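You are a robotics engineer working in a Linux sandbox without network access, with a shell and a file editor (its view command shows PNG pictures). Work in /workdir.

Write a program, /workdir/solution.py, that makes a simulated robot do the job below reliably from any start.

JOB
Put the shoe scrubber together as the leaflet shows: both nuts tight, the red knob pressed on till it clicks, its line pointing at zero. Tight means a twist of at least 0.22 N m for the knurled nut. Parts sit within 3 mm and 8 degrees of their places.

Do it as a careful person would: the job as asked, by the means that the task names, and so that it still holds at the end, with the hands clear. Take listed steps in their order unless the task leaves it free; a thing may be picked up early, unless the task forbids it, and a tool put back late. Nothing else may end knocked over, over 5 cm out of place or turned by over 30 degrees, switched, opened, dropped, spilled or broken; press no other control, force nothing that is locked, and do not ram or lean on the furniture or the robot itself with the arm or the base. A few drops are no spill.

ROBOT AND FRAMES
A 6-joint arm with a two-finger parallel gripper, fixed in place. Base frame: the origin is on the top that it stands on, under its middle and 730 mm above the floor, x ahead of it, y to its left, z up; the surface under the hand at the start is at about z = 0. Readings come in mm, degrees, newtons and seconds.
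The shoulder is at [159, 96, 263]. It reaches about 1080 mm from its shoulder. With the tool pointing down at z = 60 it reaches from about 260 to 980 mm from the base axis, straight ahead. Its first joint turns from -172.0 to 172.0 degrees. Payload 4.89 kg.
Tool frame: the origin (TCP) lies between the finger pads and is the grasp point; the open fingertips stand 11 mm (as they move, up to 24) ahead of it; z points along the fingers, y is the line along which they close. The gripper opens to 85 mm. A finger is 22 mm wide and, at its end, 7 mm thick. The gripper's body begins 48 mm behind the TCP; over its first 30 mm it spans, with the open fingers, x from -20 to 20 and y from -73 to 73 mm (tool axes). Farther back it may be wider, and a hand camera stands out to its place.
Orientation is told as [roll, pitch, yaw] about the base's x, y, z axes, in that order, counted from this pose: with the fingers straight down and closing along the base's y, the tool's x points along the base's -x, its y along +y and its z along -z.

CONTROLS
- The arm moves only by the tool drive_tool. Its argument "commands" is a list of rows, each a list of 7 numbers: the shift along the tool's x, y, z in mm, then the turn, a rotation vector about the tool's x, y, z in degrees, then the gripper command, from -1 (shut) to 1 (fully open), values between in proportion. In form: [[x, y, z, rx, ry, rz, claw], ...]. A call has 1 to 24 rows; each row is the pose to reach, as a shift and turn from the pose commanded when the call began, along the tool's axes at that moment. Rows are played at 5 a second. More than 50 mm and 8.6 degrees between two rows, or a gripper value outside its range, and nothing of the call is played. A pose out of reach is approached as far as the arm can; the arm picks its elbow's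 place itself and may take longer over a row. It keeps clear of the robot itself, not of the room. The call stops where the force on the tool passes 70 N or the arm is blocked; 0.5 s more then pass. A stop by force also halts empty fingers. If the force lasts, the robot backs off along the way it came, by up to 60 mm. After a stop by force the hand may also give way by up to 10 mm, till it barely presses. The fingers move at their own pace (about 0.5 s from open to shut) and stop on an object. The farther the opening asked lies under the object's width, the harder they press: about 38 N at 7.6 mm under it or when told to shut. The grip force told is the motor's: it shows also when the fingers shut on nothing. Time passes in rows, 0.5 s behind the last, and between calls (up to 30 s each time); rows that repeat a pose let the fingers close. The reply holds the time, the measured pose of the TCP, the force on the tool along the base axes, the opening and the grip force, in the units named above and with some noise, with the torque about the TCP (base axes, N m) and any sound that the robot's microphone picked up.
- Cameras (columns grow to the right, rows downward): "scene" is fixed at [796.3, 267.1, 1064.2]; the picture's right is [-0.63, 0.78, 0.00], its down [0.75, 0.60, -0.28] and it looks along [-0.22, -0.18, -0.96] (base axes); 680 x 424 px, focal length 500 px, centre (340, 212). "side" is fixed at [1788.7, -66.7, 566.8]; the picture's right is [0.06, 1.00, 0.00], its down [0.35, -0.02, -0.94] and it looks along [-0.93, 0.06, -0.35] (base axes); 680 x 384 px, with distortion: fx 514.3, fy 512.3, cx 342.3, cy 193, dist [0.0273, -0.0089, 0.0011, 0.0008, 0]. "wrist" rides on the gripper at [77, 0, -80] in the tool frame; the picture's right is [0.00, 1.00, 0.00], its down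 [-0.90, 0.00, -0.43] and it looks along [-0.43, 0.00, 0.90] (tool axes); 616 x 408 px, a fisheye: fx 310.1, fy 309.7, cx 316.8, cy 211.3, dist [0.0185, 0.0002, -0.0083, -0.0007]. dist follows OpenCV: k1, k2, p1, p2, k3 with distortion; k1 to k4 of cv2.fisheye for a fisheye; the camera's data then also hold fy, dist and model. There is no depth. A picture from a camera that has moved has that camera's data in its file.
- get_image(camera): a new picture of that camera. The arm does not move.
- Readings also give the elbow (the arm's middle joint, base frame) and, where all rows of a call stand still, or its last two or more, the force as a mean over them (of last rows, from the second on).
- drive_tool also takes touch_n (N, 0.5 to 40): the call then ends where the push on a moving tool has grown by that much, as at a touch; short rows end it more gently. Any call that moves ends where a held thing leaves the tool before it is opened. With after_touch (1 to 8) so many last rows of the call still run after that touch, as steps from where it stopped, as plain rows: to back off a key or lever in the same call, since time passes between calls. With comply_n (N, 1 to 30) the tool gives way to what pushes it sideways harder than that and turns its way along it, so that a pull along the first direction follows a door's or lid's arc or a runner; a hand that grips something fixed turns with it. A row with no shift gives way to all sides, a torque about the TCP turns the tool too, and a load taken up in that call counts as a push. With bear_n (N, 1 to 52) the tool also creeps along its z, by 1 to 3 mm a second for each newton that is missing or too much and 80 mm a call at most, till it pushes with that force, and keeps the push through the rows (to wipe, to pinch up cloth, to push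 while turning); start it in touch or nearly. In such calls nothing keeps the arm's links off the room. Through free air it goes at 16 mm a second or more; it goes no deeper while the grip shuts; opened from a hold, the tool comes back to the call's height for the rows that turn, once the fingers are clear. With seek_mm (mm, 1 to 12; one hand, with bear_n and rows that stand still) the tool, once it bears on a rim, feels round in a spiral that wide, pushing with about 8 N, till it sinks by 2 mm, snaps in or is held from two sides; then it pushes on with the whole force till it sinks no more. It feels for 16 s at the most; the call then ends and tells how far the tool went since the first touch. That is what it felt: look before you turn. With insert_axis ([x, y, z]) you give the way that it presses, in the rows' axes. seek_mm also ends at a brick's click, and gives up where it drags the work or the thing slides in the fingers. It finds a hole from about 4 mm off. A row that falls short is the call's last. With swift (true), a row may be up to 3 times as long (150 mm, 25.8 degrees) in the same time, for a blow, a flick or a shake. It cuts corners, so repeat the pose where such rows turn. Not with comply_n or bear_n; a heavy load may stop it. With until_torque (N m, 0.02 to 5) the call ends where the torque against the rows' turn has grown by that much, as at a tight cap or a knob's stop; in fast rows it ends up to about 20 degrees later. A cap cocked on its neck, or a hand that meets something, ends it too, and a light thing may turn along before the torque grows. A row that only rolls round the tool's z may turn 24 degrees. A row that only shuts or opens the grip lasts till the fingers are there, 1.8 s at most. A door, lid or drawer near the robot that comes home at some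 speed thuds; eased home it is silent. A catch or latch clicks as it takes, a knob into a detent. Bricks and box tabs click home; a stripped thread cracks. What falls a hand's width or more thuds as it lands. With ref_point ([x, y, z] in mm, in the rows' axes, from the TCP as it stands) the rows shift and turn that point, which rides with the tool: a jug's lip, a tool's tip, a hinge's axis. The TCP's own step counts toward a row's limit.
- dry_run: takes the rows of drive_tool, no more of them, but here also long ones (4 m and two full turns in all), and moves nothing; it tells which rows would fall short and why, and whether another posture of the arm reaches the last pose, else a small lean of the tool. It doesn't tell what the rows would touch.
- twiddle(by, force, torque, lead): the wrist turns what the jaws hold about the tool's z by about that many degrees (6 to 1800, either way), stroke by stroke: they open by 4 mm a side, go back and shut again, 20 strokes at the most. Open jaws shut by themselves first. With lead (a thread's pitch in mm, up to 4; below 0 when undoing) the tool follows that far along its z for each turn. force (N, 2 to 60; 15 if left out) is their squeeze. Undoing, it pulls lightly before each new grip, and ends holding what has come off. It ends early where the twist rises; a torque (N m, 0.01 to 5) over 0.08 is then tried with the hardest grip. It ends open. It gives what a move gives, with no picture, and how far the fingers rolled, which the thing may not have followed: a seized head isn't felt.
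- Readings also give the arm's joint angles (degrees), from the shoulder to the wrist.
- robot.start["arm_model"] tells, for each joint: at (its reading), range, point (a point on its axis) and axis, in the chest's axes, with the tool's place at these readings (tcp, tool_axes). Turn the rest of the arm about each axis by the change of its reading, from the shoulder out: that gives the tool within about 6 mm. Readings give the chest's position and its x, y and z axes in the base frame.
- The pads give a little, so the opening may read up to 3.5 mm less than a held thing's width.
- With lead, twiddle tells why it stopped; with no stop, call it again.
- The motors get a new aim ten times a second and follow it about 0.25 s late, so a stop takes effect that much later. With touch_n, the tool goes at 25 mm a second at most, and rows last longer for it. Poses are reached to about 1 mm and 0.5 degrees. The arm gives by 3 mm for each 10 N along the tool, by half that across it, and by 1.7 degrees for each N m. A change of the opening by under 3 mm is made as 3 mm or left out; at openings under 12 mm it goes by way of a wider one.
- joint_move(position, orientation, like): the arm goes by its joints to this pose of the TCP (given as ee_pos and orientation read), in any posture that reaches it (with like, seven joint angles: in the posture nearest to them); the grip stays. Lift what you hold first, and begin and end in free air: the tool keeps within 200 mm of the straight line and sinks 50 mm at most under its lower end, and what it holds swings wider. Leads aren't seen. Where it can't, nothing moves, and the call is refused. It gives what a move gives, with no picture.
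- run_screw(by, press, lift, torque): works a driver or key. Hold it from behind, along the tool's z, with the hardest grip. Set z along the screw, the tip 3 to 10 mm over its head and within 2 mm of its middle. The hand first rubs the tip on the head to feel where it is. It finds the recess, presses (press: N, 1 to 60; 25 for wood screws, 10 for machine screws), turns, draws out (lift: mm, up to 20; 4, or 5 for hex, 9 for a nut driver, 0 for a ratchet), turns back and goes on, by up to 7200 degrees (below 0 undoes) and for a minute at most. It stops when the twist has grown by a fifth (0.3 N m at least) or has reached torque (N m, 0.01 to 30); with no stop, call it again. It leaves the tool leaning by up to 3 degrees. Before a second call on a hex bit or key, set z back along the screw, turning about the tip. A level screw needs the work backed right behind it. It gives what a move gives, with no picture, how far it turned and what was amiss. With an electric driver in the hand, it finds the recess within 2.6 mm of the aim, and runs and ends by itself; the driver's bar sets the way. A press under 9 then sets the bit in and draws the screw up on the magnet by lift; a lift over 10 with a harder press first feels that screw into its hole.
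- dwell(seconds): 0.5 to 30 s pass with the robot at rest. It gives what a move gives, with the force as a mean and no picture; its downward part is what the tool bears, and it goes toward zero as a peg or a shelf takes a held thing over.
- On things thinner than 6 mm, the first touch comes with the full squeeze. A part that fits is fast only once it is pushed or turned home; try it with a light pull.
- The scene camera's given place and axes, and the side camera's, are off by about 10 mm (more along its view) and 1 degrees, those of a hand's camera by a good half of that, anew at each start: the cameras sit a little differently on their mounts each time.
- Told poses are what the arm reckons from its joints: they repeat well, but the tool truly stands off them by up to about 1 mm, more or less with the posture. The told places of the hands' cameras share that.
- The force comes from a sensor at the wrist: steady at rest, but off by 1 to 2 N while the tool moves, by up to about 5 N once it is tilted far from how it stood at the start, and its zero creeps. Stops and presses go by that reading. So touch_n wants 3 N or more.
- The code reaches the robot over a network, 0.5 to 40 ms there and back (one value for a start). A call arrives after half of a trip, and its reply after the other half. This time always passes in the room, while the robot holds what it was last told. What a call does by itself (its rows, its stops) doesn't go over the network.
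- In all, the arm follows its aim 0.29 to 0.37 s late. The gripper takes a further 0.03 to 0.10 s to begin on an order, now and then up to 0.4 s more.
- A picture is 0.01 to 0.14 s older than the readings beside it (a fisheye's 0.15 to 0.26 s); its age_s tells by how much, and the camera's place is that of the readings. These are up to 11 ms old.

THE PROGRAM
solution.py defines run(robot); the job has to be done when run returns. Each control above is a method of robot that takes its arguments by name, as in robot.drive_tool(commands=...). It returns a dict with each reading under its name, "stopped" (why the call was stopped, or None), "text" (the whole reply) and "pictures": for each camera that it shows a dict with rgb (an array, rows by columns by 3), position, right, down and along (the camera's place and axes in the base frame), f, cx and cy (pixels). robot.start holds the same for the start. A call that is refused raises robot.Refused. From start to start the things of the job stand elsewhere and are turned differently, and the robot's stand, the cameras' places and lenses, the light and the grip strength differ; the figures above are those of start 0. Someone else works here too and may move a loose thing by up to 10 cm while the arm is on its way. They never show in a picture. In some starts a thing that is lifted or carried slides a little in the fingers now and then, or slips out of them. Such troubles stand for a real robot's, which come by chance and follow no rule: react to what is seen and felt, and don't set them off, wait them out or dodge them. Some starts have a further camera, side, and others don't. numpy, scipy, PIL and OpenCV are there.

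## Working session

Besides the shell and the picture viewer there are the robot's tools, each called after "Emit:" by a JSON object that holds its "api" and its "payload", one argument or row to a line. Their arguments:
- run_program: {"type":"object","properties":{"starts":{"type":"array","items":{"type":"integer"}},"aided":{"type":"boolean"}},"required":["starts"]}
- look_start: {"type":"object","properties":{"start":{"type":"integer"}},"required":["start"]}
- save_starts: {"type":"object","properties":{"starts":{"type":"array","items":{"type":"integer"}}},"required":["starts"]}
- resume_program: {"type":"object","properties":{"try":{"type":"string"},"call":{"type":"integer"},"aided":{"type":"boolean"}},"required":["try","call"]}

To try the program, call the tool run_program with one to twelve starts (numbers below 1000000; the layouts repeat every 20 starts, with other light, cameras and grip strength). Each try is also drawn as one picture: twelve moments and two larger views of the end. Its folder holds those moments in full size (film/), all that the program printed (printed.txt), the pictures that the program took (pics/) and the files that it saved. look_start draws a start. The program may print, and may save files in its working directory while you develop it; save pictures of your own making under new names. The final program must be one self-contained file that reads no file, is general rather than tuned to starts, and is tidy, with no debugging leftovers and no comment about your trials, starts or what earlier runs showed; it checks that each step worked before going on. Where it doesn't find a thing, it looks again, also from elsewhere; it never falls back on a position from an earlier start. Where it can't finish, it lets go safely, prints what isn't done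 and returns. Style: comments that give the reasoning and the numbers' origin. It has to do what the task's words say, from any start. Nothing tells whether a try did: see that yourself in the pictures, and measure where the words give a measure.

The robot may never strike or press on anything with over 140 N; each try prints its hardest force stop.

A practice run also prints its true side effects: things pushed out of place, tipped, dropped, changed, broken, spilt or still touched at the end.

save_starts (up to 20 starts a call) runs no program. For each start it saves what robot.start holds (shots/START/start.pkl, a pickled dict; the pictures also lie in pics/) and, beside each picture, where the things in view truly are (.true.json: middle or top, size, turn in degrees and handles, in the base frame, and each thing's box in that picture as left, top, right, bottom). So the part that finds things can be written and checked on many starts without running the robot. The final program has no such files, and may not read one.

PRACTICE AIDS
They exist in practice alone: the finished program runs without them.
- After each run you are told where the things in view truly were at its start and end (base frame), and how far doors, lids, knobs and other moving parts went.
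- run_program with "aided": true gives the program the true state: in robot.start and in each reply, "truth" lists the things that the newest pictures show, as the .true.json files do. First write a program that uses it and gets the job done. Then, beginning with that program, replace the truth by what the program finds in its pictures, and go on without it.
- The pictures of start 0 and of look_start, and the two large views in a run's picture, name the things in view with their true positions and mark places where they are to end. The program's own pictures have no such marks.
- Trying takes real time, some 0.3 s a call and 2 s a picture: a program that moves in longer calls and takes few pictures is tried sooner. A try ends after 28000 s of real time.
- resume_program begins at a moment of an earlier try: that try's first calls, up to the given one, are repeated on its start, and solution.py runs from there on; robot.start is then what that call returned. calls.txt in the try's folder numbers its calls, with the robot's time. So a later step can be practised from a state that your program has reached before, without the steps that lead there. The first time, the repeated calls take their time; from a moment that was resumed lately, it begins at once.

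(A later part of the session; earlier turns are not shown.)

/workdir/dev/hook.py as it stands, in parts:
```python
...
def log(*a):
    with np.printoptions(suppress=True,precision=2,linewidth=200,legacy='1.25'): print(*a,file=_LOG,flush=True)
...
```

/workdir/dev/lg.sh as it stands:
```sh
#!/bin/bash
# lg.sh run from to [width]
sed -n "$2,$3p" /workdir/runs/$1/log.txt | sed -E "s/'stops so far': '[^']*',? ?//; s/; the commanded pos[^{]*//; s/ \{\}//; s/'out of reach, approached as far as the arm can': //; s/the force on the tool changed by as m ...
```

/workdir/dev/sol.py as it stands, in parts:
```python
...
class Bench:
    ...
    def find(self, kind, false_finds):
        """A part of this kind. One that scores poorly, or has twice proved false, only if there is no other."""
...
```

```bash
cd /workdir; dev/lg.sh 027_start138 812 876 230
```

```text
grip soap cup 13 285 0
  #547 11  t 1362.1 [364.9, -318.8, 163.0] [-0.2, 0.0, -74.9] F [-0.02, 0.11, -0.36] Tz 0.0 w 85.3 0.0 j -63.9 6.3 11.0  
  #548 PIC wrist144
measure [ 316.86 -333.61   48.62] 0.0 0.76 tilted 0.5 0.74 newest 1.0 ERR [-0.1 -0.6 -1.4] yaw 0 tilt 0
grip soap cup 13 285 0
  #550 10  t 1366.2 [316.9, -334.5, 92.7] [0.1, -0.1, -74.9] F [-0.15, -0.02, -0.28] Tz 0.0 w 64.4 0.0 j -71.1 14.3 3.8  
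  #551 PIC wrist145
measure [ 317.12 -333.2    49.1 ] 0.0 0.98 tilted 1.0 0.97 newest 0.91 ERR [ 0.1 -0.2 -0.9] yaw 0 tilt 0
  #552 8 tn10 t 1368.5 [316.7, -332.8, 53.6] [0.1, -0.1, -74.9] F [0.0, 0.0, -0.5] Tz -0.01 w 64.4 0.0 j -71.0 21.1 3.9  
  #553 4  t 1370.1 [316.7, -332.8, 53.7] [0.1, -0.1, -75.3] F [-0.18, 0.23, -0.2] Tz -0.01 w 41.5 43.7 j -71.0 21.1 4.3  
  #554 PIC wrist146
gripped [ 0.28 -0.12  0.   -0.   -0.    0.  ] 0.77 ERR [ 0.4 -0.3 -0.9] yaw 0 tilt 0
  #555 8  t 1372.3 [317.7, -333.0, 102.9] [-0.2, 0.1, -74.8] F [-0.27, 0.34, -0.53] Tz -0.02 w 41.5 44.1 j -70.7 12.6 4.1  
  #556 PIC wrist147
held [ 0.26 -0.28  0.13  0.   -0.1  -0.  ] 0.98 0.98 ERR [ 0.6 -0.8 -1.6] yaw 0 tilt 0
  #557 22  t 1377.5 [493.4, 76.7, 242.8] [0.0, -0.1, -171.4] F [0.05, 0.0, 0.05] Tz 0.01 w 41.5 43.5 j -7.7 -2.2 163.7  
  #558 PIC wrist148
held [-0.26 -0.56 -0.59 -0.69 -0.14 -0.  ] 0.84 0.84 ERR [-2.  -0.8 -1.3] yaw 0 tilt 0
follow_base [-0.22 -0.25 -0.01 -0.12] 0.72 107
  #559 20 tn12.0 t 1382.2 [492.9, 76.9, 145.9] [-0.2, 0.6, -171.9] F [-0.2, 0.4, 0.0] Tz 0.01 w 41.5 43.5 j -7.9 8.1 164.0  
  #560 6 tn12.0 t 1384.0 [493.0, 77.2, 130.9] [0.4, 0.7, -171.4] F [-0.17, 0.57, 0.12] Tz 0.0 w 41.5 44.2 j -7.5 10.2 163.9  
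  #561 PIC wrist149
held [ 0.11 -0.05 -0.2  -0.01 -0.34 -0.  ] 0.93 0.93 ERR [-2.4 -0.5 -1.4] yaw 0 tilt 1
follow_base [ 0.34 -0.29 -0.03  0.07] 0.59 51
  #562 3  t 1385.4 [492.7, 75.8, 130.6] [-0.3, 0.6, -171.4] F [-0.19, 0.33, 0.14] Tz -0.01 w 41.5 44.2 j -8.0 10.2 163.4  
  #563 3  t 1386.6 [493.1, 76.8, 131.7] [-0.7, 0.8, -171.9] F [-0.18, 0.36, -0.24] Tz -0.01 w 41.5 44.1 j -8.2 10.0 163.7  
  #564 9 tn12.0 t 1388.7 [492.4, 76.2, 118.0] [0.0, 0.9, -171.4] F [-0.8, 0.4, 0.9] Tz 0.01 w 41.5 43.7 j -7.9 12.0 163.5 STOP row 8: touch
feed (0, 0, 0) [  0.53  -0.76 112.94   0.13] True
  #565 3  t 1389.9 [494.3, 77.5, 120.9] [-0.3, 0.4, -171.4] F [-0.53, 0.3, -0.37] Tz -0.02 w 41.5 44.3 j -7.8 11.8 163.6  
  #566 5 tn12.0 t 1391.2 [493.4, 76.6, 118.9] [-0.2, 0.2, -171.4] F [-2.0, -1.3, 0.6] Tz -0.02 w 41.5 43.3 j -7.9 12.1 163.5 STOP row 4: touch
feed (0, 0, 0) [  0.02   0.13 113.85   0.14] True
  #567 3  t 1392.3 [493.7, 75.2, 121.2] [-0.4, 1.1, -171.9] F [0.12, -0.15, -0.24] Tz -0.01 w 41.5 43.6 j -8.3 11.6 163.6  
  #568 5 tn12.0 t 1393.7 [492.5, 75.5, 118.3] [-0.4, 1.0, -172.0] F [-1.0, 0.1, 1.2] Tz -0.01 w 41.5 43.6 j -8.3 11.9 163.7 STOP row 4: touch
feed (1.3, 0.0, 0) [  1.16  -0.59 113.23  -0.46] True
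  #569 3  t 1394.8 [494.9, 78.1, 121.2] [-0.3, 0.8, -171.0] F [-1.07, -0.26, 0.03] Tz -0.01 w 41.5 43.7 j -7.7 11.8 163.3  
  #570 5 tn12.0 t 1396.1 [494.6, 77.6, 120.7] [-0.3, 0.9, -171.0] F [-0.7, 0.4, 0.1] Tz -0.02 w 41.5 43.7 j -7.8 11.8 163.1 STOP row 3: touch
feed (-1.3, 0.0, 0) [ -1.12   1.28 115.63   0.54] True
  #571 3  t 1397.3 [493.9, 76.8, 123.5] [-0.3, 0.9, -172.0] F [-0.24, 0.26, -0.53] Tz -0.01 w 41.5 43.1 j -8.0 11.3 164.0  
  #572 6 tn12.0 t 1398.7 [493.5, 76.7, 119.1] [-0.2, 0.7, -172.0] F [-1.7, -1.5, 1.2] Tz -0.01 w 41.5 43.6 j -7.9 12.0 164.1 STOP row 4: touch
feed (0.0, 1.3, 0) [ -0.11   0.25 114.04  -0.46] True
  #573 3  t 1399.9 [492.7, 77.3, 122.6] [-0.2, 0.7, -171.5] F [-0.11, 0.28, -0.3] Tz -0.02 w 41.5 43.6 j -7.8 11.4 163.6  
  #574 6 tn12.0 t 1401.4 [491.7, 76.3, 117.1] [0.0, 0.5, -171.5] F [-1.2, -1.8, -0.7] Tz -0.03 w 41.5 43.0 j -7.9 12.1 163.7 STOP row 5: touch
feed (-0.0, -1.3, 0) [  0.51  -1.5  112.05   0.04] True
  #575 3  t 1402.6 [495.3, 75.6, 120.5] [-0.9, 0.7, -171.4] F [-3.59, 0.42, 1.21] Tz -0.02 w 41.5 43.7 j -8.4 11.8 163.0  
  #576 5 tn12.0 t 1403.8 [494.9, 75.5, 120.3] [-0.8, 1.0, -171.4] F [-0.4, 0.0, 0.5] Tz -0.03 w 41.5 43.1 j -8.4 11.8 163.0 STOP row 3: touch
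feed (1.6, 1.6, 0) [  0.88   1.8  115.23   0.15] True
  #577 3  t 1405.0 [492.6, 79.1, 123.3] [0.2, 0.4, -171.4] F [-0.06, 0.07, -0.54] Tz -0.02 w 41.5 43.2 j -7.3 11.4 164.0  
  #578 6 tn12.0 t 1406.5 [492.2, 76.7, 117.9] [-0.1, 0.6, -171.4] F [-2.0, -1.7, 1.7] Tz -0.01 w 41.5 43.8 j -7.8 12.0 163.6 STOP row 5: touch
feed (-1.6, -1.6, 0) [  0.05  -1.04 112.84   0.14] True
  #579 3  t 1407.7 [494.1, 78.3, 120.5] [-0.2, 0.2, -171.9] F [-5.55, -4.25, 3.02] Tz 0.02 w 41.5 43.4 j -7.6 12.0 164.3  
  #580 5 tn12.0 t 1408.9 [494.3, 78.3, 120.8] [-0.2, 0.5, -171.5] F [-2.5, -3.2, 2.1] Tz -0.03 w 41.5 43.9 j -7.6 11.9 163.9 STOP row 3: touch
feed (-1.6, 1.6, 0) [ -1.78   0.86 115.74   0.04] True
  #581 3  t 1410.1 [492.7, 76.6, 122.7] [-0.4, 1.2, -171.5] F [-0.09, 0.39, -0.28] Tz 0.0 w 41.5 43.6 j -8.1 11.2 163.4  
  #582 6 tn12.0 t 1411.7 [491.6, 75.8, 116.8] [-0.4, 1.2, -171.5] F [0.1, 0.2, -0.6] Tz -0.01 w 41.5 43.9 j -8.3 12.0 163.3 STOP row 5: touch
feed (1.6, -1.6, 0) [  0.97  -1.49 111.72   0.04] True
TROUBLE the soap cup would not go into its seat
  #583 14  t 1415.0 [492.5, 76.1, 244.0] [-0.6, 0.9, -171.6] F [-0.12, 0.42, -0.67] Tz -0.01 w 41.5 43.8 j -8.3 -2.9 163.2  
  #584 20  t 1419.7 [435.4, 12.8, 345.2] [-0.3, 19.4, -46.3] F [0.3, -0.6, -1.5] Tz -0.02 w 41.5 43.1 j -23.9 -9.0 21.2  
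```

```bash
cd /workdir; python3 dev/stats.py 02 2>&1 | tail -40
```

```text
025_start158 TROUBLE the knurled nut would not go into its seat
025_start158 TROUBLE the nut would not come tight
025_start158 TROUBLE the arm was held up on its way
025_start158 TROUBLE the knurled nut would not go into its seat
025_start158 TROUBLE the knurled nut would not go into its seat
025_start158 TROUBLE the knurled nut would not go into its seat
025_start158 TROUBLE the knurled nut would not go into its seat
025_start158 TROUBLE the knurled nut would not go into its seat
025_start166 felt 80.95734664054126 80.0
025_start167 felt 81.05730971682182 80.0
025_start172 felt 81.05745741158711 80.0
027_start118 TROUBLE the seal collar is not where it was
027_start118 TROUBLE the arm was held up on its way
027_start118 TROUBLE the base is not where it was
027_start118 TROUBLE the fingers shut to 0.0 mm instead of 32
027_start118 felt 80.55730971682182 80.0
027_start138 TROUBLE the arm was held up on its way
027_start138 TROUBLE the white brush disc is not where it was
027_start138 TROUBLE the arm was held up on its way
027_start138 felt 80.95775279931807 80.0
027_start138 TROUBLE the soap cup would not go into its seat
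027_start158 TROUBLE the arm was held up on its way
027_start158 felt 80.75764202962192 80.0
seal collar | seated n 70 share [0.   0.69 0.8 ] dz [-1.3  -0.55  0.24] | feeds [1, 1, 1, 1, 2, 2] of 59
     held share [0.6  0.74] xy [0.71 1.22] z [-1.1 -0.4  0.4] yaw [3. 6.] | measure share [0.16 0.76] [0.   0.69] z -0.1
blue brush | seated n 72 share [0.28 0.5  0.65] dz [-1.5  -0.28  1.78] | feeds [2, 4, 4, 5, 7, 12] of 59
     held share [0.56 0.74] xy [0.81 1.77] z [-1.75 -0.6   0.8 ] yaw [1.5 6. ] | measure share [0.42 0.7 ] [0.24 0.64] z -0.9
yellow brush | seated n 61 share [0.36 0.51 0.69] dz [-1.01 -0.23  1.02] | feeds [2, 4, 4, 4, 4, 5] of 54
     held share [0.63 0.82] xy [0.76 1.5 ] z [-1.3 -0.4  0.5] yaw [2. 6.] | measure share [0.46 0.7 ] [0.   0.66] z -0.6
white brush | seated n 70 share [0.39 0.49 0.66] dz [-1.35 -0.2   1.01] | feeds [2, 2, 2, 4, 4, 5] of 54
     held share [0.5  0.69] xy [0.8  1.55] z [-1.3 -0.1  1.2] yaw [2. 5.] | measure share [0.41 0.68] [0.03 0.66] z -0.4
knurled nut | seated n 64 share [0.13 0.17 0.85] dz [-1.13 -0.31  5.82] | feeds [10, 10, 10, 10, 10, 10] of 69
     held share [0.89 0.94] xy [0.63 1.11] z [-1.   -0.1   1.27] yaw [0. 0.] | measure share [0.38 0.78] [0.   0.81] z -0.5
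splash guard | seated n 81 share [0.   0.07 0.65] dz [-2.45 -0.47  1.88] | feeds [1, 1, 1, 6, 6, 6] of 29
     held share [0.39 0.55] xy [0.8  1.47] z [-2.3 -1.1 -0.2] yaw [1. 1.] | measure share [0.65 0.74] [0.61 0.71] z -1.35
speed knob | seated n 29 share [0.54 0.69 0.84] dz [-0.61  0.04  1.72] | feeds [2, 3, 6, 6, 6, 6] of 26
     held share [0.81 0.9 ] xy [0.85 1.33] z [-0.8  0.1  1.1] yaw [2. 4.] | measure share [0.72 0.79] [0.63 0.72] z 0.4
soap cup | seated n 25 share [0.85 0.87 0.96] dz [-0.55 -0.12  1.14] | feeds [1, 2, 3, 6, 10, 10] of 24
     held share [0.83 0.88] xy [0.86 1.5 ] z [-1.5  -0.6   0.32] yaw [0. 0.] | measure share [0.53 0.8 ] [0.06 0.81] z -0.6
tighten [(5, 0.09, 1), (5, -0.03, 1), (5, -0.28, 1), (5, -0.13, 1), (5, -0.01, 1), (6, -0.12, 1), (6, -0.14, 1), (6, -0.09, 1), (5, 0.0, 1), (5, -0.27, 1), (5, 0.44, 0), (5, -0.19, 1), (6, -0.2, 1), (5, -0.34, 1), (5, 0.11, 1), (5, -0.2, 1), (5, -0.25, 1), (6, 0.51, 0), (5, 0.08, 1), (6, -0.07, 1), (5, -0.21, 1), (6, -0.41, 1), (5, -0.09, 1), (5, -0.01, 1), (5, -0.33, 1), (5, -0.08, 1), (5, 0.29, 0), (5, -0.29, 1), (6, -0.21, 1), (5, -0.37, 1), (5, -0.15, 1), (5, -0.1, 1), (6, 0.05, 1), (0, 0.02, 0), (0, 0.03, 0), (0, 0.02, 0), (0, -0.04, 0), (0, 0.01, 0), (0, 0.02, 0), (0, 0.02, 0), (0, 0.05, 0), (0, 0.03, 0), (0, 0.03, 0), (0, 0.04, 0), (0, 0.03, 0), (0, 0.02, 0), (0, 0.05, 0), (0, 0.06, 0), (0, 0.02, 0), (0, 0.03, 0), (0, -0.01, 0), (0, 0.04, 0), (0, 0.01, 0), (0, 0.05, 0), (0, 0.02, 0), (0, 0.05, 0), (0, 0.01, 0), (5, -0.27, 1), (5, -0.26, 1), (6, 0.6, 0), (5, 0.0, 1), (6, -0.06, 1), (5, -0.23, 1), (384, 0.04, 0), (428, 0.01, 0), (472, 0.03, 0), (516, 0.04, 0), (560, 0.01, 0), (604, 0.03, 0), (648, 0.04, 0), (692, 0.01, 0), (736, 0.03, 0), (780, 0.03, 0), (824, 0.04, 0), (868, 0.03, 0), (912, 0.04, 0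), (956, 0.03, 0), (1000, 0.02, 0), (1044, 0.02, 0), (1088, 0.03, 0), (1132, 0.03, 0), (1176, 0.03, 0), (1220, 0.05, 0), (1264, 0.03, 0), (1308, 0.02, 0), (1352, -0.01, 0), (1396, 0.03, 0), (1440, 0.0, 0), (1484, -0.01, 0), (1528, 0.02, 0), (1572, 0.04, 0), (1616, 0.04, 0), (1660, 0.03, 0), (1704, 0.02, 0), (1748, -0.05, 0), (1792, -0.02, 0), (1836, 0.01, 0), (1880, 0.01, 0), (1924, -0.01, 0), (1968, 0.02, 0), (2012, 0.02, 0), (2056, 0.01, 0), (2100, 0.0, 0), (2144, 0.07, 0), (2188, -0.23, 1), (2205, -0.18, 1), (2213, 0.23, 1), (2213, -0.05, 1), (242, 0.02, 0), (286, 0.03, 0), (330, 0.04, 0), (374, 0.02, 0), (418, 0.04, 0), (462, -0.02, 0), (506, 0.04, 0), (550, 0.0, 0), (594, 0.05, 0), (638, 0.02, 0), (682, 0.02, 0), (726, 0.0, 0), (770, 0.02, 0), (814, 0.05, 0), (858, 0.02, 0), (902, 0.05, 0), (946, 0.02, 0), (990, 0.04, 0), (1034, 0.03, 0), (1078, 0.03, 0), (1122, 0.05, 0), (1166, 0.02, 0), (1210, 0.0, 0), (1254, 0.02, 0), (1298, 0.01, 0), (1342, 0.03, 0), (1386, 0.03, 0), (1430, 0.02, 0), (1474, 0.03, 0), (1518, -0.01, 0), (1562, -0.01, 0), (1606, -0.01, 0), (1650, 0.04, 0), (1694, 0.01, 0), (1738, 0.02, 0), (1782, -0.02, 0), (1826, -0.02, 0), (1870, 0.0, 0), (1914, 0.04, 0), (1958, 0.05, 0), (2002, 0.03, 0), (2046, 0.04, 0), (2090, -0.01, 0), (2134, 0.04, 0), (2178, 0.07, 1), (2158, -0.19, 1), (2205, -0.27, 1), (2204, -0.09, 1)]
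```

```bash
cd /workdir; cat > dev/feeds.py <<'EOF'
import sys,glob
for f in sorted(sum([glob.glob(f'/workdir/runs/{p}*/log.txt') for p in sys.argv[2:]],[])):
    kind='?'; seq=[]; held=''
    for l in open(f):
        if l.startswith('grip '): kind=l.split()[1]+' '+l.split()[2]
        if l.startswith('held') and not seq: held=l[l.find('ERR'):].strip()
        if l.startswith('feed'): seq.append(l.strip()[5:])
        elif seq and not l.startswith('  #'):
            if len(seq)>=int(sys.argv[1]) and 'guard' not in kind and 'start158' not in f:
                print(f.split('/')[-2],kind,held); print('\n'.join('     '+s for s in seq))
            seq=[]
EOF
python3 dev/feeds.py 4 02 | cut -c1-100
```

```text
020_start124 yellow brush ERR [-0.6 -0.7 -0.1] yaw -5 tilt 1
     (0, 0, 0) [ -0.41  -0.07 167.61   0.16] True
     (0, 0, 0) [ -0.35  -0.08 168.11   0.06] True
     (1.3, 0.0, 0) [  0.55  -0.11 168.81  -0.04] True
     (-1.3, 0.0, 0) [ -0.59   0.46 158.91  -0.04] False
020_start129 yellow brush ERR [-0.4  1.4  1.9] yaw 2 tilt 1
     (0, 0, 0) [ -0.1    0.2  169.12   0.17] True
     (0, 0, 0) [ -0.22   0.02 168.22  -0.33] True
     (1.3, 0.0, 0) [  0.2    0.47 168.62   0.07] True
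     (-1.3, 0.0, 0) [ -0.32   0.17 159.42   0.16] False
020_start129 speed knob ERR [1.3 0.9 2. ] yaw 1 tilt 0
     (0, 0, 0) [ 0.51 -0.86 88.06  0.01] True
     (0, 0, 0) [-0.12  1.   90.55  0.  ] True
     (1.3, 0.0, 0) [ 0.99 -1.14 87.55  0.01] True
     (-1.3, 0.0, 0) [-1.18 -0.2  89.16  0.01] True
     (0.0, 1.3, 0) [ 0.06  1.72 90.55  0.01] True
     (-0.0, -1.3, 0) [ 0.4  -1.83 84.25  0.01] True
020_start131 speed knob ERR [ 0.1 -1.   0.3] yaw 2 tilt 0
     (0, 0, 0) [-0.02 -0.08 85.5   0.11] True
     (0, 0, 0) [-0.37 -0.05 85.2   0.11] True
     (1.3, 0.0, 0) [ 0.22 -0.48 84.7  -0.19] True
     (-1.3, 0.0, 0) [-0.67  0.19 84.8  -0.19] True
     (0.0, 1.3, 0) [-0.09  1.09 86.2   0.31] True
     (-0.0, -1.3, 0) [-0.56 -0.46 81.6  -0.19] False
020_start137 speed knob ERR [-0.7  0.1  0.5] yaw -1 tilt 1
     (0, 0, 0) [-0.01  0.07 86.29  0.07] True
     (0, 0, 0) [-0.19 -0.27 85.88  0.07] True
     (1.3, 0.0, 0) [ 0.91 -0.16 85.88 -0.43] True
     (-1.3, 0.0, 0) [-0.57  0.13 85.68 -0.02] True
     (0.0, 1.3, 0) [-0.32  0.71 86.38 -0.03] True
     (-0.0, -1.3, 0) [ 0.35 -0.25 81.78  0.07] False
023_start120 yellow brush ERR [-0.9  0.5 -0.7] yaw -0 tilt 0
     (0, 0, 0) [ -0.23  -0.45 168.44   0.1 ] True
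     (0, 0, 0) [ -0.47   0.08 167.54   0.1 ] True
     (1.3, 0.0, 0) [  0.96  -0.71 169.04   0.  ] True
     (-1.3, 0.0, 0) [ -1.44   0.52 158.84   0.  ] False
023_start143 blue brush ERR [-1.2  0.3  0.9] yaw 1 tilt 5
     (0, 0, 0) [  0.89   1.02 169.08   0.31] True
     (0, 0, 0) [  0.8    0.77 170.56  -0.03] True
     (1.3, 0.0, 0) [  0.66  -0.02 171.37   0.08] True
     (-1.3, 0.0, 0) [ -0.73  -0.42 172.07   0.15] True
     (0.0, 1.3, 0) [  0.71   1.77 159.47   0.37] False
023_start145 blue brush ERR [-0.3  0.3 -0.9] yaw 2 tilt 1
     (0, 0, 0) [  0.35   0.46 167.79  -0.28] True
     (0, 0, 0) [ -0.05   0.75 167.39   0.42] True
     (1.3, 0.0, 0) [  1.32  -0.38 168.19  -0.08] True
     (-1.3, 0.0, 0) [  0.47   0.6  167.09   0.02] True
     (0.0, 1.3, 0) [  0.46   0.58 165.99   0.42] True
     (-0.0, -1.3, 0) [  0.32   0.31 166.19   0.12] True
     (0, 0, 5) [ -0.25   0.16 166.19   4.62] True
     (0, 0, -5) [ -0.16  -0.38 168.69  -4.78] True
     (1.6, 1.6, 0) [  0.66   0.57 166.89   0.12] True
     (-1.6, -1.6, 0) [  0.31   0.31 167.1    0.13] True
     (-1.6, 1.6, 0) [ -1.36   0.63 167.39  -0.18] True
     (1.6, -1.6, 0) [  0.6   -0.91 168.69   0.32] True
023_start145 blue brush ERR [-0.5  0.7 -0.1] yaw 5 tilt 1
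     (0, 0, 0) [  0.29   0.76 168.57  -0.03] True
     (0, 0, 0) [  0.1    0.74 168.47  -0.02] True
     (1.3, 0.0, 0) [  1.42  -0.11 169.27   0.08] True
     (-1.3, 0.0, 0) [  0.14   0.84 167.37   0.27] True
     (0.0, 1.3, 0) [  0.     0.99 167.87  -0.02] True
     (-0.0, -1.3, 0) [  0.04  -0.64 169.67   0.07] True
     (0, 0, 5) [  0.45   0.57 159.27   4.98] False
023_start145 yellow brush ERR [-1.2  0.4 -0.3] yaw 3 tilt 2
     (0, 0, 0) [  0.43   0.93 168.74   0.16] True
     (0, 0, 0) [  0.31   0.59 168.93   0.26] True
     (1.3, 0.0, 0) [  1.85   0.22 169.73  -0.04] True
     (-1.3, 0.0, 0) [ -1.09   0.67 168.93   0.06] True
     (0.0, 1.3, 0) [ -0.1    1.28 159.13  -0.34] False
024_start162 speed knob ERR [1.  0.9 0.8] yaw 0 tilt 0
     (0, -0.8, 0) [ 0.14 -0.84 87.48  0.24] True
     (0, -1.6, 0) [ 0.01 -1.64 87.67 -0.25] True
     (0, 0, 0) [ 0.4  -0.03 86.18  0.34] True
     (1.3, 0.0, 0) [ 1.28  0.07 86.68 -0.15] True
     (-1.3, 0.0, 0) [-0.42  0.04 86.48  0.34] True
     (0.0, 1.3, 0) [-0.05  0.56 82.18 -0.16] False
025_start118 knurled nut ERR [ 0.2 -0.6 -1. ] yaw 0 tilt 0
     (0, 0, 0) [  1.25  -0.41 204.87   0.22] False
     (0, 0, 0) [  1.25  -0.41 204.87   0.22] False
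     (1.3, 0.0, 0) [  0.48  -0.13 205.58   0.22] False
     (-1.3, 0.0, 0) [ -0.81  -0.08 208.67  -0.18] False
     (0.0, 1.3, 0) [ -0.39   0.93 206.08  -0.18] False
     (-0.0, -1.3, 0) [  0.47  -0.62 207.37   0.32] False
     (1.6, 1.6, 0) [  1.6    1.07 200.68  -0.18] False
     (-1.6, -1.6, 0) [  1.6    1.07 200.78  -0.18] False
     (-1.6, 1.6, 0) [  1.6    1.07 200.78  -0.18] False
     (1.6, -1.6, 0) [  1.6    1.07 200.78  -0.18] False
025_start118 knurled nut ERR [-0.7  0.3 24.8] yaw 0 tilt 0
     (0, 0, 0) [  0.11   0.38 203.87  -0.28] False
     (0, 0, 0) [ -0.11  -0.62 202.77   0.22] False
     (1.3, 0.0, 0) [  0.59   0.5  205.27   0.22] False
     (-1.3, 0.0, 0) [ -1.36   0.26 201.97  -0.28] False
     (0.0, 1.3, 0) [ -1.36   0.26 202.07  -0.28] False
     (-0.0, -1.3, 0) [  0.33  -1.82 200.47   0.22] True
     (1.6, 1.6, 0) [  0.33  -1.82 200.47   0.22] False
     (-1.6, -1.6, 0) [ -1.53  -1.63 201.37   0.22] False
     (-1.6, 1.6, 0) [ -1.53  -1.63 201.37   0.22] False
     (1.6, -1.6, 0) [  1.58  -1.24 203.07  -0.28] False
025_start118 knurled nut ERR [-0.5  0.4 -0.3] yaw 0 tilt 0
     (0, 0, 0) [ -0.3   -0.66 204.81   0.01] False
     (0, 0, 0) [ -0.11  -0.74 206.71   0.01] False
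     (1.3, 0.0, 0) [  1.22   0.32 209.71   0.01] False
     (-1.3, 0.0, 0) [ -0.65   0.04 205.51   0.01] False
     (0.0, 1.3, 0) [ -0.65   0.04 205.51   0.01] False
     (-0.0, -1.3, 0) [ -0.59  -1.05 200.51   0.01] False
     (1.6, 1.6, 0) [ -0.59  -1.05 200.51   0.01] False
     (-1.6, -1.6, 0) [ -1.45  -2.02 200.51   0.01] True
     (-1.6, 1.6, 0) [ -1.32  -0.76 201.51   0.01] False
     (1.6, -1.6, 0) [  1.57  -0.72 200.41   0.11] False
025_start118 knurled nut ERR [-0.2  0.1 31.9] yaw 0 tilt 0
     (0, 0, 0) [ -0.25  -0.65 211.18   0.05] False
     (0, 0, 0) [ -0.15   0.05 211.88   0.05] False
     (1.3, 0.0, 0) [  1.85  -0.64 212.89   0.05] False
     (-1.3, 0.0, 0) [  1.85  -0.64 212.89   0.05] False
     (0.0, 1.3, 0) [  0.24   1.53 210.19   0.05] False
     (-0.0, -1.3, 0) [  0.24   1.53 210.19   0.05] False
     (1.6, 1.6, 0) [  1.56   1.94 205.48   0.05] False
     (-1.6, -1.6, 0) [  1.48   1.88 205.38   0.05] False
     (-1.6, 1.6, 0) [  1.48   1.88 205.38   0.05] False
     (1.6, -1.6, 0) [  1.48   1.88 205.38   0.05] False
025_start118 knurled nut ERR [ 0.4  0.2 22.5] yaw 0 tilt 0
     (0, 0, 0) [ -0.26  -0.24 202.17  -0.01] False
     (0, 0, 0) [ -0.41  -0.34 204.08  -0.01] False
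     (1.3, 0.0, 0) [  1.96   0.1  206.17  -0.01] False
     (-1.3, 0.0, 0) [ -1.49   0.68 204.88  -0.01] False
     (0.0, 1.3, 0) [ -0.65   0.86 205.48  -0.01] False
     (-0.0, -1.3, 0) [ -0.36  -1.72 200.77  -0.01] True
     (1.6, 1.6, 0) [  0.48  -0.56 201.67  -0.01] False
     (-1.6, -1.6, 0) [ -1.44  -1.2  200.98  -0.01] True
     (-1.6, 1.6, 0) [ -1.68  -0.   201.68  -0.01] False
     (1.6, -1.6, 0) [  2.1   -1.59 200.77  -0.01] True
025_start118 knurled nut ERR [-0.2  0.3 -0.3] yaw 0 tilt 0
     (0, 0, 0) [ -0.47  -0.56 201.86   0.2 ] False
     (0, 0, 0) [ -0.32   0.24 202.96  -0.3 ] False
     (1.3, 0.0, 0) [ -0.24   0.3  202.96  -0.3 ] False
     (-1.3, 0.0, 0) [ -1.16   0.55 202.66   0.2 ] False
     (0.0, 1.3, 0) [  0.5    1.48 204.96  -0.3 ] False
     (-0.0, -1.3, 0) [  0.    -2.2  200.56   0.2 ] False
     (1.6, 1.6, 0) [  0.    -2.2  200.56   0.2 ] False
     (-1.6, -1.6, 0) [ -1.53  -1.15 200.36  -0.3 ] True
     (-1.6, 1.6, 0) [ -1.94   0.41 202.26  -0.3 ] False
     (1.6, -1.6, 0) [ -1.94   0.41 202.26  -0.3 ] False
025_start138 blue brush ERR [-1.8  0.5  0.7] yaw 1 tilt 0
     (0, 0, 0) [ -0.76  -0.16 169.79   0.12] True
     (0, 0, 0) [  0.13   0.06 169.79   0.22] True
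     (1.3, 0.0, 0) [  0.77  -0.16 169.79  -0.18] True
     (-1.3, 0.0, 0) [ -0.53  -0.05 162.59   0.12] False
025_start138 yellow brush ERR [ 0.9  1.7 -1.3] yaw -2 tilt 4
     (0, 0, 0) [ -1.48   0.72 167.19   0.24] True
     (0, 0, 0) [  0.28   0.21 169.9   -0.14] True
     (1.3, 0.0, 0) [  0.47  -0.51 170.73   0.36] True
     (-1.3, 0.0, 0) [ -1.53   0.78 160.    -0.18] False
025_start138 white brush ERR [-1.  -0.5  1.1] yaw 1 tilt 1
     (0, 0, 0) [ -0.35  -0.12 169.34   0.13] True
     (0, 0, 0) [ -0.13  -0.16 169.36   0.16] True
     (1.3, 0.0, 0) [  1.04  -0.95 170.06   0.08] True
     (-1.3, 0.0, 0) [ -0.93   0.06 159.25   0.1 ] False
025_start138 knurled nut ERR [-0.4  0.2 23.1] yaw 0 tilt 0
     (0, 0, 0) [  0.07   0.5  202.33  -0.06] False
     (0, 0, 0) [  0.07   0.5  202.33  -0.06] False
     (1.3, 0.0, 0) [  0.07   0.5  202.33  -0.06] False
     (-1.3, 0.0, 0) [  0.07   0.5  202.33  -0.06] False
     (0.0, 1.3, 0) [  0.07   0.5  202.33  -0.06] False
     (-0.0, -1.3, 0) [ -0.5   -1.58 200.83  -0.06] False
     (1.6, 1.6, 0) [ -0.54  -1.67 200.83  -0.06] False
     (-1.6, -1.6, 0) [ -1.8   -1.57 200.93  -0.06] False
     (-1.6, 1.6, 0) [ -1.8   -1.57 200.93  -0.06] False
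     (1.6, -1.6, 0) [  1.62  -1.07 203.03   0.45] False
025_start138 knurled nut ERR [-0.8 -0.2 -0.7] yaw 0 tilt 0
     (0, 0, 0) [ -0.09  -0.62 206.49   0.09] False
     (0, 0, 0) [ -0.26   0.51 206.29   0.09] False
     (1.3, 0.0, 0) [ -0.26   0.51 206.29   0.09] False
     (-1.3, 0.0, 0) [ -1.49   0.08 205.99  -0.41] False
     (0.0, 1.3, 0) [ -1.49   0.08 205.99  -0.41] False
     (-0.0, -1.3, 0) [  0.39  -1.76 203.39   0.09] False
     (1.6, 1.6, 0) [  0.39  -1.76 203.39   0.09] False
     (-1.6, -1.6, 0) [ -1.49  -1.4  200.39   0.09] False
     (-1.6, 1.6, 0) [ -1.65  -1.38 200.39   0.09] False
     (1.6, -1.6, 0) [ -1.73  -1.45 200.39   0.09] False
025_start138 knurled nut ERR [-0.   0.2 23.4] yaw 0 tilt 0
     (0, 0, 0) [ -0.09   0.32 202.96  -0.19] False
     (0, 0, 0) [ -0.09   0.32 202.96  -0.19] False
     (1.3, 0.0, 0) [ -0.09   0.32 202.96  -0.19] False
     (-1.3, 0.0, 0) [ -0.09   0.32 202.96  -0.19] False
     (0.0, 1.3, 0) [ -0.09   0.32 202.96  -0.19] False
     (-0.0, -1.3, 0) [ -0.24  -1.12 203.66   0.31] False
     (1.6, 1.6, 0) [ -0.24  -1.12 203.76   0.31] False
     (-1.6, -1.6, 0) [ -1.44  -1.38 200.76  -0.19] False
     (-1.6, 1.6, 0) [ -1.48  -1.47 200.76  -0.19] False
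     (1.6, -1.6, 0) [  1.36  -1.69 201.56  -0.19] False
025_start138 knurled nut ERR [-0.3  0.4 22.3] yaw 0 tilt 0
     (0, 0, 0) [  0.05   0.37 202.16   0.19] False
     (0, 0, 0) [  0.05   0.37 202.16   0.19] False
     (1.3, 0.0, 0) [  0.05   0.37 202.16   0.19] False
     (-1.3, 0.0, 0) [  0.05   0.37 202.06   0.19] False
     (0.0, 1.3, 0) [  0.05   0.37 202.06   0.19] False
     (-0.0, -1.3, 0) [ -0.22  -1.06 202.36  -0.31] False
     (1.6, 1.6, 0) [ -0.32  -1.03 202.36  -0.31] False
     (-1.6, -1.6, 0) [ -1.82  -1.89 202.25   0.19] False
     (-1.6, 1.6, 0) [ -1.82  -1.89 202.25   0.19] False
     (1.6, -1.6, 0) [  0.28  -1.04 202.15   0.19] False
025_start166 white brush ERR [-1.8 -0.7  1.3] yaw 3 tilt 1
     (0, 0, 0) [ -0.7    0.34 168.65  -0.41] True
     (0, 0, 0) [ -0.7   -0.63 168.35   0.19] True
     (1.3, 0.0, 0) [  1.5    0.14 171.45  -0.11] True
     (-1.3, 0.0, 0) [ -1.03  -0.22 159.55  -0.21] False
027_start118 soap cup ERR [-1.5  0.2 -2.3] yaw 0 tilt 1
     (0, 0, 0) [  0.45  -1.12 112.44   0.1 ] True
     (0, 0, 0) [  0.18  -0.41 113.23  -0.  ] True
     (1.3, 0.0, 0) [  0.97   0.25 113.34   0.  ] True
     (-1.3, 0.0, 0) [ -0.47  -0.   113.83  -0.  ] True
     (0.0, 1.3, 0) [ -0.31   1.   114.54  -0.  ] True
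     (-0.0, -1.3, 0) [  0.47  -1.23 102.24  -0.  ] False
027_start138 soap cup ERR [-2.4 -0.5 -1.4] yaw 0 tilt 1
     (0, 0, 0) [  0.53  -0.76 112.94   0.13] True
     (0, 0, 0) [  0.02   0.13 113.85   0.14] True
     (1.3, 0.0, 0) [  1.16  -0.59 113.23  -0.46] True
     (-1.3, 0.0, 0) [ -1.12   1.28 115.63   0.54] True
     (0.0, 1.3, 0) [ -0.11   0.25 114.04  -0.46] True
     (-0.0, -1.3, 0) [  0.51  -1.5  112.05   0.04] True
     (1.6, 1.6, 0) [  0.88   1.8  115.23   0.15] True
     (-1.6, -1.6, 0) [  0.05  -1.04 112.84   0.14] True
     (-1.6, 1.6, 0) [ -1.78   0.86 115.74   0.04] True
     (1.6, -1.6, 0) [  0.97  -1.49 111.72   0.04] True
```

```bash
cd /workdir; grep -n "TROUBLE\|^grip speed" runs/027_start118/log.txt; n=$(grep -n "^grip speed" runs/027_start118/log.txt | head -1 | cut -d: -f1); sed -n "$((n-3)),$((n+48))p" runs/027_start118/log.txt | cut -c1-330
```

```text
148:TROUBLE the seal collar is not where it was
448:TROUBLE the arm was held up on its way
898:TROUBLE the base is not where it was
967:grip speed knob 28 300 0
973:grip speed knob 28 300 0
982:TROUBLE the fingers shut to 0.0 mm instead of 32
993:grip speed knob 32 300 0
999:grip speed knob 32 300 0
  seen speed knob 0.92 [ 105.17 -306.1 ] fit [ 102.24 -308.72   22.04] 0.92 ERR [0.2 1.3 2. ] yaw 1 tilt 0
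  seen seal collar 0.3 [ 220.17 -356.1 ] fit [ 219.27 -360.46   14.21] 0.17 ERR [ -41.7 -406.5  -57.8] yaw 8 tilt 0
  #679 dry every row is in reach
grip speed knob 28 300 0
  #680 dry every row is in reach
  #681 drive 15  t 1543.1 [159.4, -329.9, 146.8] [0.1, -0.1, -60.0] F [0.34, 0.06, 0.25] Tz 0.02 w 85.2 0.1 j -96.2 -5.2 -36.2  
  #682 PIC wrist139
measure [ 101.73 -309.02   21.85] 166.2 0.95 tilted 2.4 0.95 newest 0.97 ERR [-0.3  1.   1.8] yaw 1 tilt 0
  #683 dry every row is in reach
grip speed knob 28 300 0
  #684 drive 11  t 1546.8 [101.7, -308.8, 70.8] [-0.1, 0.0, -60.0] F [0.14, -0.11, 0.7] Tz 0.02 w 54.0 0.1 j -107.7 7.6 -47.8  
  #685 PIC wrist140
measure [ 101.65 -308.74   20.11] 166.4 0.82 tilted 1.0 0.77 newest 0.93 ERR [-0.3  1.3  0.1] yaw 1 tilt 0
  #686 drive 7 {'touch_n': 10} t 1549.1 [101.7, -309.0, 39.8] [-0.1, 0.0, -60.0] F [0.9, 0.5, 0.6] Tz 0.02 w 54.0 0.1 j -107.7 17.0 -47.7  {'out of reach, approached as far as the arm can': "row 7 (row 7: the arm would meet the robot's body; short by 3.0 mm and 0.0 degrees)"}
  #687 drive 3  t 1550.4 [101.7, -308.8, 39.8] [-0.1, 0.0, -60.0] F [0.87, 0.43, 0.65] Tz 0.02 w 54.0 0.0 j -107.7 17.0 -47.7  
  #688 drive 3  t 1551.6 [101.7, -308.8, 39.8] [-0.1, 0.0, -60.0] F [0.87, 0.43, 0.62] Tz 0.02 w 54.0 0.1 j -107.7 17.0 -47.7  
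  #689 drive 3  t 1552.9 [101.7, -308.8, 39.8] [-0.1, 0.0, -60.0] F [0.86, 0.44, 0.62] Tz 0.02 w 54.0 0.0 j -107.7 17.0 -47.7  
  #690 drive 4  t 1553.9 [101.8, -308.4, 43.9] [0.1, 0.2, -60.0] F [1.4, 1.76, 8.52] Tz 0.01 w 0.0 37.4 j -107.7 15.6 -47.8 STOP stopped in row 2: the force on the tool passed its limit at 131 N (the readings are from a {'stops so far': '1, the hardest at 131 N'}
TROUBLE the fingers shut to 0.0 mm instead of 32
  #691 drive 4  t 1554.5 [101.7, -309.4, 43.8] [-0.1, 0.0, -59.9] F [0.0, -2.0, 0.2] Tz 0.02 w 6.0 0.2 j -107.7 15.7 -47.8 STOP stopped in row 1: the force on the tool passed its limit at 73 N (the readings are from af {'stops so far': '2, the hardest at 131 N'}
  #692 drive 7  t 1556.6 [101.8, -309.0, 93.3] [-0.2, -0.1, -59.8] F [0.52, 0.07, -0.04] Tz 0.01 w 16.0 0.1 j -107.6 1.4 -47.8  {'stops so far': '2, the hardest at 131 N'}
  #693 drive 19  t 1561.6 [145.2, -349.8, 330.1] [0.0, 24.0, -93.1] F [0.27, -0.61, 0.56] Tz 0.03 w 84.8 0.1 j -97.0 -5.0 -3.6  {'stops so far': '2, the hardest at 131 N'}
  #694 PIC wrist141
  #695 drive 10  t 1564.3 [236.6, -321.0, 329.8] [0.0, 24.0, -93.1] F [0.23, -0.07, 0.69] Tz -0.02 w 84.8 0.1 j -85.0 -5.3 7.4  {'stops so far': '2, the hardest at 131 N'}
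  #696 PIC wrist142
  seen soap cup 0.99 [ 316.65 -331.24] fit [ 316.75 -332.14   49.87] 0.9 ERR [-0.2  0.9 -0.1] yaw 0 tilt 0
  seen speed knob 0.93 [ 104.15 -296.24] fit [ 101.08 -298.78   21.47] 0.95 ERR [0.1 1.2 1.5] yaw 3 tilt 0
  seen seal collar 0.36 [ 219.15 -356.24] fit [ 218.32 -360.     15.62] 0.15 ERR [ -42.7 -406.   -56.4] yaw 7 tilt 0
  #697 dry every row is in reach
grip speed knob 32 300 0
  #698 dry every row is in reach
  #699 drive 15  t 1569.5 [161.8, -328.8, 147.5] [0.3, 0.1, -60.0] F [0.14, -0.29, 0.39] Tz 0.03 w 84.8 0.1 j -95.8 -5.2 -35.8  {'stops so far': '2, the hardest at 131 N'}
  #700 PIC wrist143
measure [ 101.27 -298.76   22.29] 167.3 0.95 tilted 1.8 0.95 newest 0.95 ERR [0.3 1.2 2.3] yaw 2 tilt 0
  #701 dry every row is in reach
grip speed knob 32 300 0
  #702 drive 11  t 1573.2 [100.8, -299.4, 70.2] [-0.2, 0.1, -60.0] F [0.29, 0.13, 0.12] Tz 0.02 w 54.0 0.0 j -108.4 6.8 -48.4  {'stops so far': '2, the hardest at 131 N'}
  #703 PIC wrist144
measure [ 101.05 -298.66   20.16] 166.4 0.87 tilted 1.0 0.85 newest 0.91 ERR [0.1 1.3 0.2] yaw 1 tilt 0
  #704 drive 7 {'touch_n': 10} t 1575.7 [100.7, -299.6, 36.6] [-0.2, 0.1, -60.0] F [0.5, 0.1, 0.4] Tz 0.02 w 54.0 0.1 j -108.4 17.5 -48.4  {'stops so far': '2, the hardest at 131 N'}
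  #705 drive 3  t 1576.9 [101.0, -298.0, 36.9] [0.3, -0.4, -60.0] F [0.28, -0.07, 0.36] Tz 0.01 w 54.0 0.0 j -109.1 17.4 -49.1  {'stops so far': '2, the hardest at 131 N'}
  #706 drive 4  t 1578.7 [101.0, -298.0, 36.9] [0.3, -0.4, -60.0] F [0.36, 0.34, 0.83] Tz 0.0 w 32.0 46.4 j -109.1 17.3 -49.1  {'stops so far': '2, the hardest at 131 N'}
  #707 PIC wrist145
gripped [-0.66 -0.4  -0.    0.   -0.   -1.22] 0.98 ERR [0.8 0.6 0.2] yaw 0 tilt 0
  #708 drive 8  t 1581.2 [101.8, -298.2, 87.2] [-0.2, 0.0, -60.0] F [0.47, 0.05, -0.32] Tz -0.01 w 32.0 46.6 j -108.3 1.6 -48.3  {'stops so far': '2, the hardest at 131 N'}
  #709 PIC wrist146
held [ 0.13 -0.51  0.   -0.21 -0.1   0.21] 0.98 0.98 ERR [0.4 0.9 0.4] yaw 0 tilt 1
  #710 drive 20  t 1586.0 [284.7, -352.1, 234.3] [0.3, -0.2, -3.0] F [0.4, 0.2, 0.0] Tz 0.01 w 32.0 46.8 j -76.3 -4.7 -73.3  {'stops so far': '2, the hardest at 131 N'}
  #711 drive 20  t 1590.7 [447.5, -156.9, 234.2] [0.3, -0.4, 79.2] F [0.5, 0.1, 0.2] Tz 0.0 w 32.0 46.7 j -40.8 -4.5 -120.0  {'stops so far': '2, the hardest at 131 N'}
  #712 drive 16  t 1594.5 [480.7, -7.8, 228.6] [-0.1, -0.5, 128.0] F [0.45, 0.06, 0.04] Tz 0.01 w 32.0 46.8 j -19.9 -3.7 -147.9  {'stops so far': '2, the hardest at 131 N'}
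  #713 PIC wrist147
held [-0.28  0.53 -0.64 -0.97  0.19  0.23] 0.93 0.93 ERR [-0.2 -0.3 -0.8] yaw 1 tilt 0
```

```bash
cd /workdir; for r in 027_start118 027_start138 027_start158; do for n in $(grep -n "TROUBLE the arm was held\|TROUBLE the base is not\|is not where it was" runs/$r/log.txt | cut -d: -f1); do echo "== $r $n"; dev/lg.sh $r $((n-7)) $((n+1)) 250; done; done
```

```text
== 027_start118 148
  #104 PIC wrist033
measure [ 241.71 -189.73   17.61] -15.2 0.95 tilted 1.7 0.95 newest 0.9 ERR [-0.3  0.3 -0.4] yaw -0 tilt 0
grip seal collar 38 255 -12
  #106 10  t 204.7 [238.7, -201.0, 64.4] [-0.3, 11.8, -105.1] F [-0.26, -0.39, 0.33] Tz 0.0 w 52.0 0.0 j -82.7 4.2 22.0  
  #107 PIC wrist034
measure [ 241.99 -189.8    17.65] -15.2 0.47 tilted 1.8 0.47 newest 0.0 ERR [-53.   10.2  -0.4] yaw 1 tilt 0
TROUBLE the seal collar is not where it was
  #108 7  t 206.8 [235.9, -211.2, 112.7] [-0.3, 11.8, -105.1] F [-0.57, 0.13, 0.29] Tz -0.02 w 52.0 0.1 j -83.6 -7.4 21.1  
== 027_start118 448
lower 150.03753972205672 True
  #287 4  t 503.2 [263.6, 47.0, 163.8] [0.6, 5.9, 31.9] F [-0.12, 0.06, 0.16] Tz 0.0 w 44.4 0.1 j -20.6 -35.6 -52.4  
  #288 18 tn15 t 507.4 [263.2, 46.8, 234.8] [0.6, 5.9, 31.9] F [-0.03, 0.08, -0.08] Tz -0.01 w 44.4 0.1 j -20.6 -43.1 -52.4  
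  #289 4  t 509.1 [263.2, 46.8, 234.8] [0.6, 5.9, 31.9] F [0.03, 0.05, -0.07] Tz -0.01 w 85.2 0.0 j -20.6 -43.1 -52.4  
  #290 7  t 510.6 [263.4, 46.0, 231.3] [0.0, 0.1, 38.0] F [-0.1, 0.6, 0.1] Tz 0.0 w 85.2 0.0 j -27.1 -50.3 -65.1  {"row 4 (row 4: the arm would meet the robot's body; short by 11.0 mm and 0.0 degrees)"}
  #291 5  t 511.4 [263.3, 46.0, 231.3] [0.0, 0.2, 38.0] F [-0.1, 0.6, 0.3] Tz 0.01 w 85.2 0.1 j -27.1 -50.3 -65.0  {"row 1 (row 1: the arm would meet the robot's body; short by 6.0 mm and 0.0 degrees)"}
  #292 3  t 512.6 [263.1, 46.7, 235.0] [0.6, 5.8, 32.2] F [0.0, 0.9, 0.1] Tz 0.01 w 85.2 0.1 j -20.9 -43.3 -52.9  
TROUBLE the arm was held up on its way
  #293 4  t 514.1 [263.2, 46.8, 235.0] [0.6, 5.7, 32.2] F [-0.04, 0.86, 0.08] Tz 0.01 w 85.2 0.0 j -20.9 -43.4 -52.9  
== 027_start118 898
held [-1.01 -1.17  0.   -0.    0.   -0.94] 0.71 0.71 ERR [-0.6 -1.  -1. ] yaw -1 tilt 1
follow_base [-0.03 -0.15  0.    0.  ] 1.0 8
  #630 20 tn12.0 t 1443.8 [315.7, 114.6, 242.0] [0.2, 0.1, -6.8] F [0.5, 0.1, -0.6] Tz 0.0 w 4.0 43.0 j -4.6 -31.0 2.2  
  #631 13 tn12.0 t 1447.0 [314.6, 114.6, 193.2] [0.2, 0.2, -5.8] F [0.45, 0.15, -0.75] Tz 0.01 w 4.0 43.5 j -4.6 -25.9 1.2  
  #632 PIC wrist127
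held [-0.13  0.13  0.   -0.    0.    0.09] 0.54 0.54 ERR [-0.7 -0.6 -1.1] yaw -1 tilt 0
follow_base [ 0.    0.44  0.   -0.06] 0.11 18
TROUBLE the base is not where it was
  #633 16  t 1450.9 [314.9, 115.5, 341.3] [0.2, 0.2, -5.8] F [0.16, -0.14, -1.15] Tz 0.0 w 4.0 43.1 j -4.4 -35.2 1.4  
== 027_start138 337
  #220 4  t 390.9 [268.4, 41.9, 234.9] [-0.1, 12.4, -26.2] F [0.21, -0.86, -1.43] Tz -0.04 w 85.3 0.1 j -27.3 -37.1 -1.1  
  #221 9  t 393.4 [281.4, 47.7, 203.7] [0.0, 0.0, -50.8] F [0.43, -0.11, -0.34] Tz 0.0 w 85.3 0.1 j -24.1 -42.4 26.8  
  #222 PIC wrist066
follow_base [ 0.19  0.06 -0.02 -0.1 ] 0.69 172
seated yellow brush disc [-0.09 -0.07  0.37 -0.  ] 0.49 37 ERR [0.  0.5 0.1] yaw -1 tilt 0
  #223 18  t 397.0 [264.3, 43.9, 230.8] [0.1, -0.1, 38.9] F [0.1, -0.3, -0.3] Tz 0.01 w 85.3 0.1 j -27.9 -50.2 -66.8  {"row 15 (row 15: the arm would meet the robot's body; short by 37.0 mm and 0.0 degrees)"}
  #224 3  t 398.2 [266.9, 45.1, 235.1] [-0.1, 0.2, 24.3] F [-0.8, -0.2, -0.5] Tz -0.01 w 85.3 0.1 j -26.6 -49.3 -51.0  
TROUBLE the arm was held up on its way
  #225 4  t 399.6 [266.8, 45.1, 235.1] [-0.1, 0.2, 24.4] F [-0.3, -0.07, -0.48] Tz -0.02 w 85.3 0.0 j -26.7 -49.3 -51.1  
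== 027_start138 431
  #277 PIC wrist083
measure [ 412.8  -206.86   29.06] 20.5 0.79 tilted 1.8 0.77 newest 0.71 ERR [-0.2  0.1 -0.9] yaw 0 tilt 0
grip white brush disc 20 315 -6
  #279 10  t 486.5 [417.5, -211.6, 75.3] [0.2, 5.7, -45.0] F [-0.09, -0.36, -0.57] Tz -0.01 w 51.9 0.0 j -49.3 17.4 -4.2  
  #280 PIC wrist084
measure [ 412.94 -205.86   31.35] 20.0 0.41 tilted 1.8 0.39 newest 0.07 ERR [13.9 56.1  1.4] yaw -3 tilt 0
TROUBLE the white brush disc is not where it was
  #281 7  t 488.6 [421.5, -215.0, 124.9] [0.2, 5.8, -45.0] F [-0.02, -0.12, -0.88] Tz -0.02 w 51.9 0.0 j -49.2 10.5 -4.2  
== 027_start138 480
lower 149.9361577412165 False
  #304 4  t 523.3 [266.5, 44.5, 163.3] [0.6, 5.3, 17.3] F [-0.38, -0.41, -0.43] Tz -0.01 w 44.4 0.0 j -22.9 -35.5 -40.0  
  #305 18 tn15 t 527.5 [266.3, 44.9, 233.2] [0.6, 5.4, 17.3] F [-0.13, -0.19, -0.57] Tz -0.02 w 44.4 0.0 j -22.8 -42.8 -40.0  
  #306 4  t 529.1 [266.3, 44.9, 233.1] [0.6, 5.4, 17.3] F [-0.07, -0.27, -0.63] Tz -0.01 w 85.3 0.1 j -22.8 -42.8 -40.0  
  #307 8  t 530.7 [264.3, 45.0, 230.0] [0.1, 0.0, 38.7] F [-0.4, -0.3, -0.3] Tz 0.0 w 85.3 0.0 j -27.6 -50.1 -66.3  {"row 5 (row 5: the arm would meet the robot's body; short by 9.0 mm and 0.0 degrees)"}
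  #308 5  t 531.5 [264.8, 44.7, 229.0] [0.1, 0.0, 38.6] F [0.1, -0.2, 0.2] Tz -0.01 w 85.3 0.1 j -27.6 -50.0 -66.2  {"row 1 (row 1: the arm would meet the robot's body; short by 4.0 mm and 0.0 degrees)"}
  #309 3  t 532.7 [266.0, 43.7, 235.0] [0.7, 5.3, 17.4] F [-0.1, -0.7, -0.9] Tz -0.02 w 85.3 0.1 j -23.2 -43.1 -40.5  
TROUBLE the arm was held up on its way
  #310 4  t 534.1 [265.9, 43.7, 234.9] [0.7, 5.3, 17.6] F [-0.26, -0.38, -0.7] Tz -0.02 w 85.3 0.1 j -23.2 -43.2 -40.6  
== 027_start158 410
lower 150.70572274241002 False
  #259 4  t 453.1 [267.2, 44.6, 164.5] [0.6, 6.6, 20.1] F [-0.92, 0.49, 0.89] Tz 0.02 w 44.6 0.2 j -21.5 -33.9 -41.3  
  #260 17 tn15 t 457.1 [266.8, 44.9, 233.1] [0.6, 6.6, 20.1] F [-1.05, 0.54, 0.02] Tz 0.01 w 44.6 0.1 j -21.4 -41.2 -41.3  
  #261 4  t 458.9 [266.8, 44.9, 233.0] [0.6, 6.6, 20.3] F [-0.6, 0.72, 0.11] Tz 0.01 w 85.1 0.2 j -21.4 -41.2 -41.4  
  #262 8  t 460.5 [264.0, 44.3, 229.7] [0.0, 0.1, 39.4] F [-0.3, 0.7, 0.2] Tz 0.0 w 85.1 0.1 j -27.5 -50.1 -67.0  {"row 5 (row 5: the arm would meet the robot's body; short by 9.0 mm and 0.0 degrees)"}
  #263 4  t 461.3 [263.9, 44.3, 229.7] [0.0, 0.1, 39.4] F [-0.4, 0.5, 0.3] Tz 0.0 w 85.1 0.1 j -27.5 -50.1 -66.9  {"row 1 (row 1: the arm would meet the robot's body; short by 9.0 mm and 0.0 degrees)"}
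  #264 3  t 462.5 [267.1, 44.7, 235.3] [0.4, 6.7, 20.1] F [-1.1, 0.7, -0.3] Tz 0.0 w 85.1 0.0 j -21.2 -41.2 -41.2  
TROUBLE the arm was held up on its way
  #265 4  t 463.9 [267.0, 44.6, 235.3] [0.5, 6.6, 20.1] F [-0.88, 0.14, -0.36] Tz -0.01 w 85.1 0.2 j -21.5 -41.3 -41.4  
```

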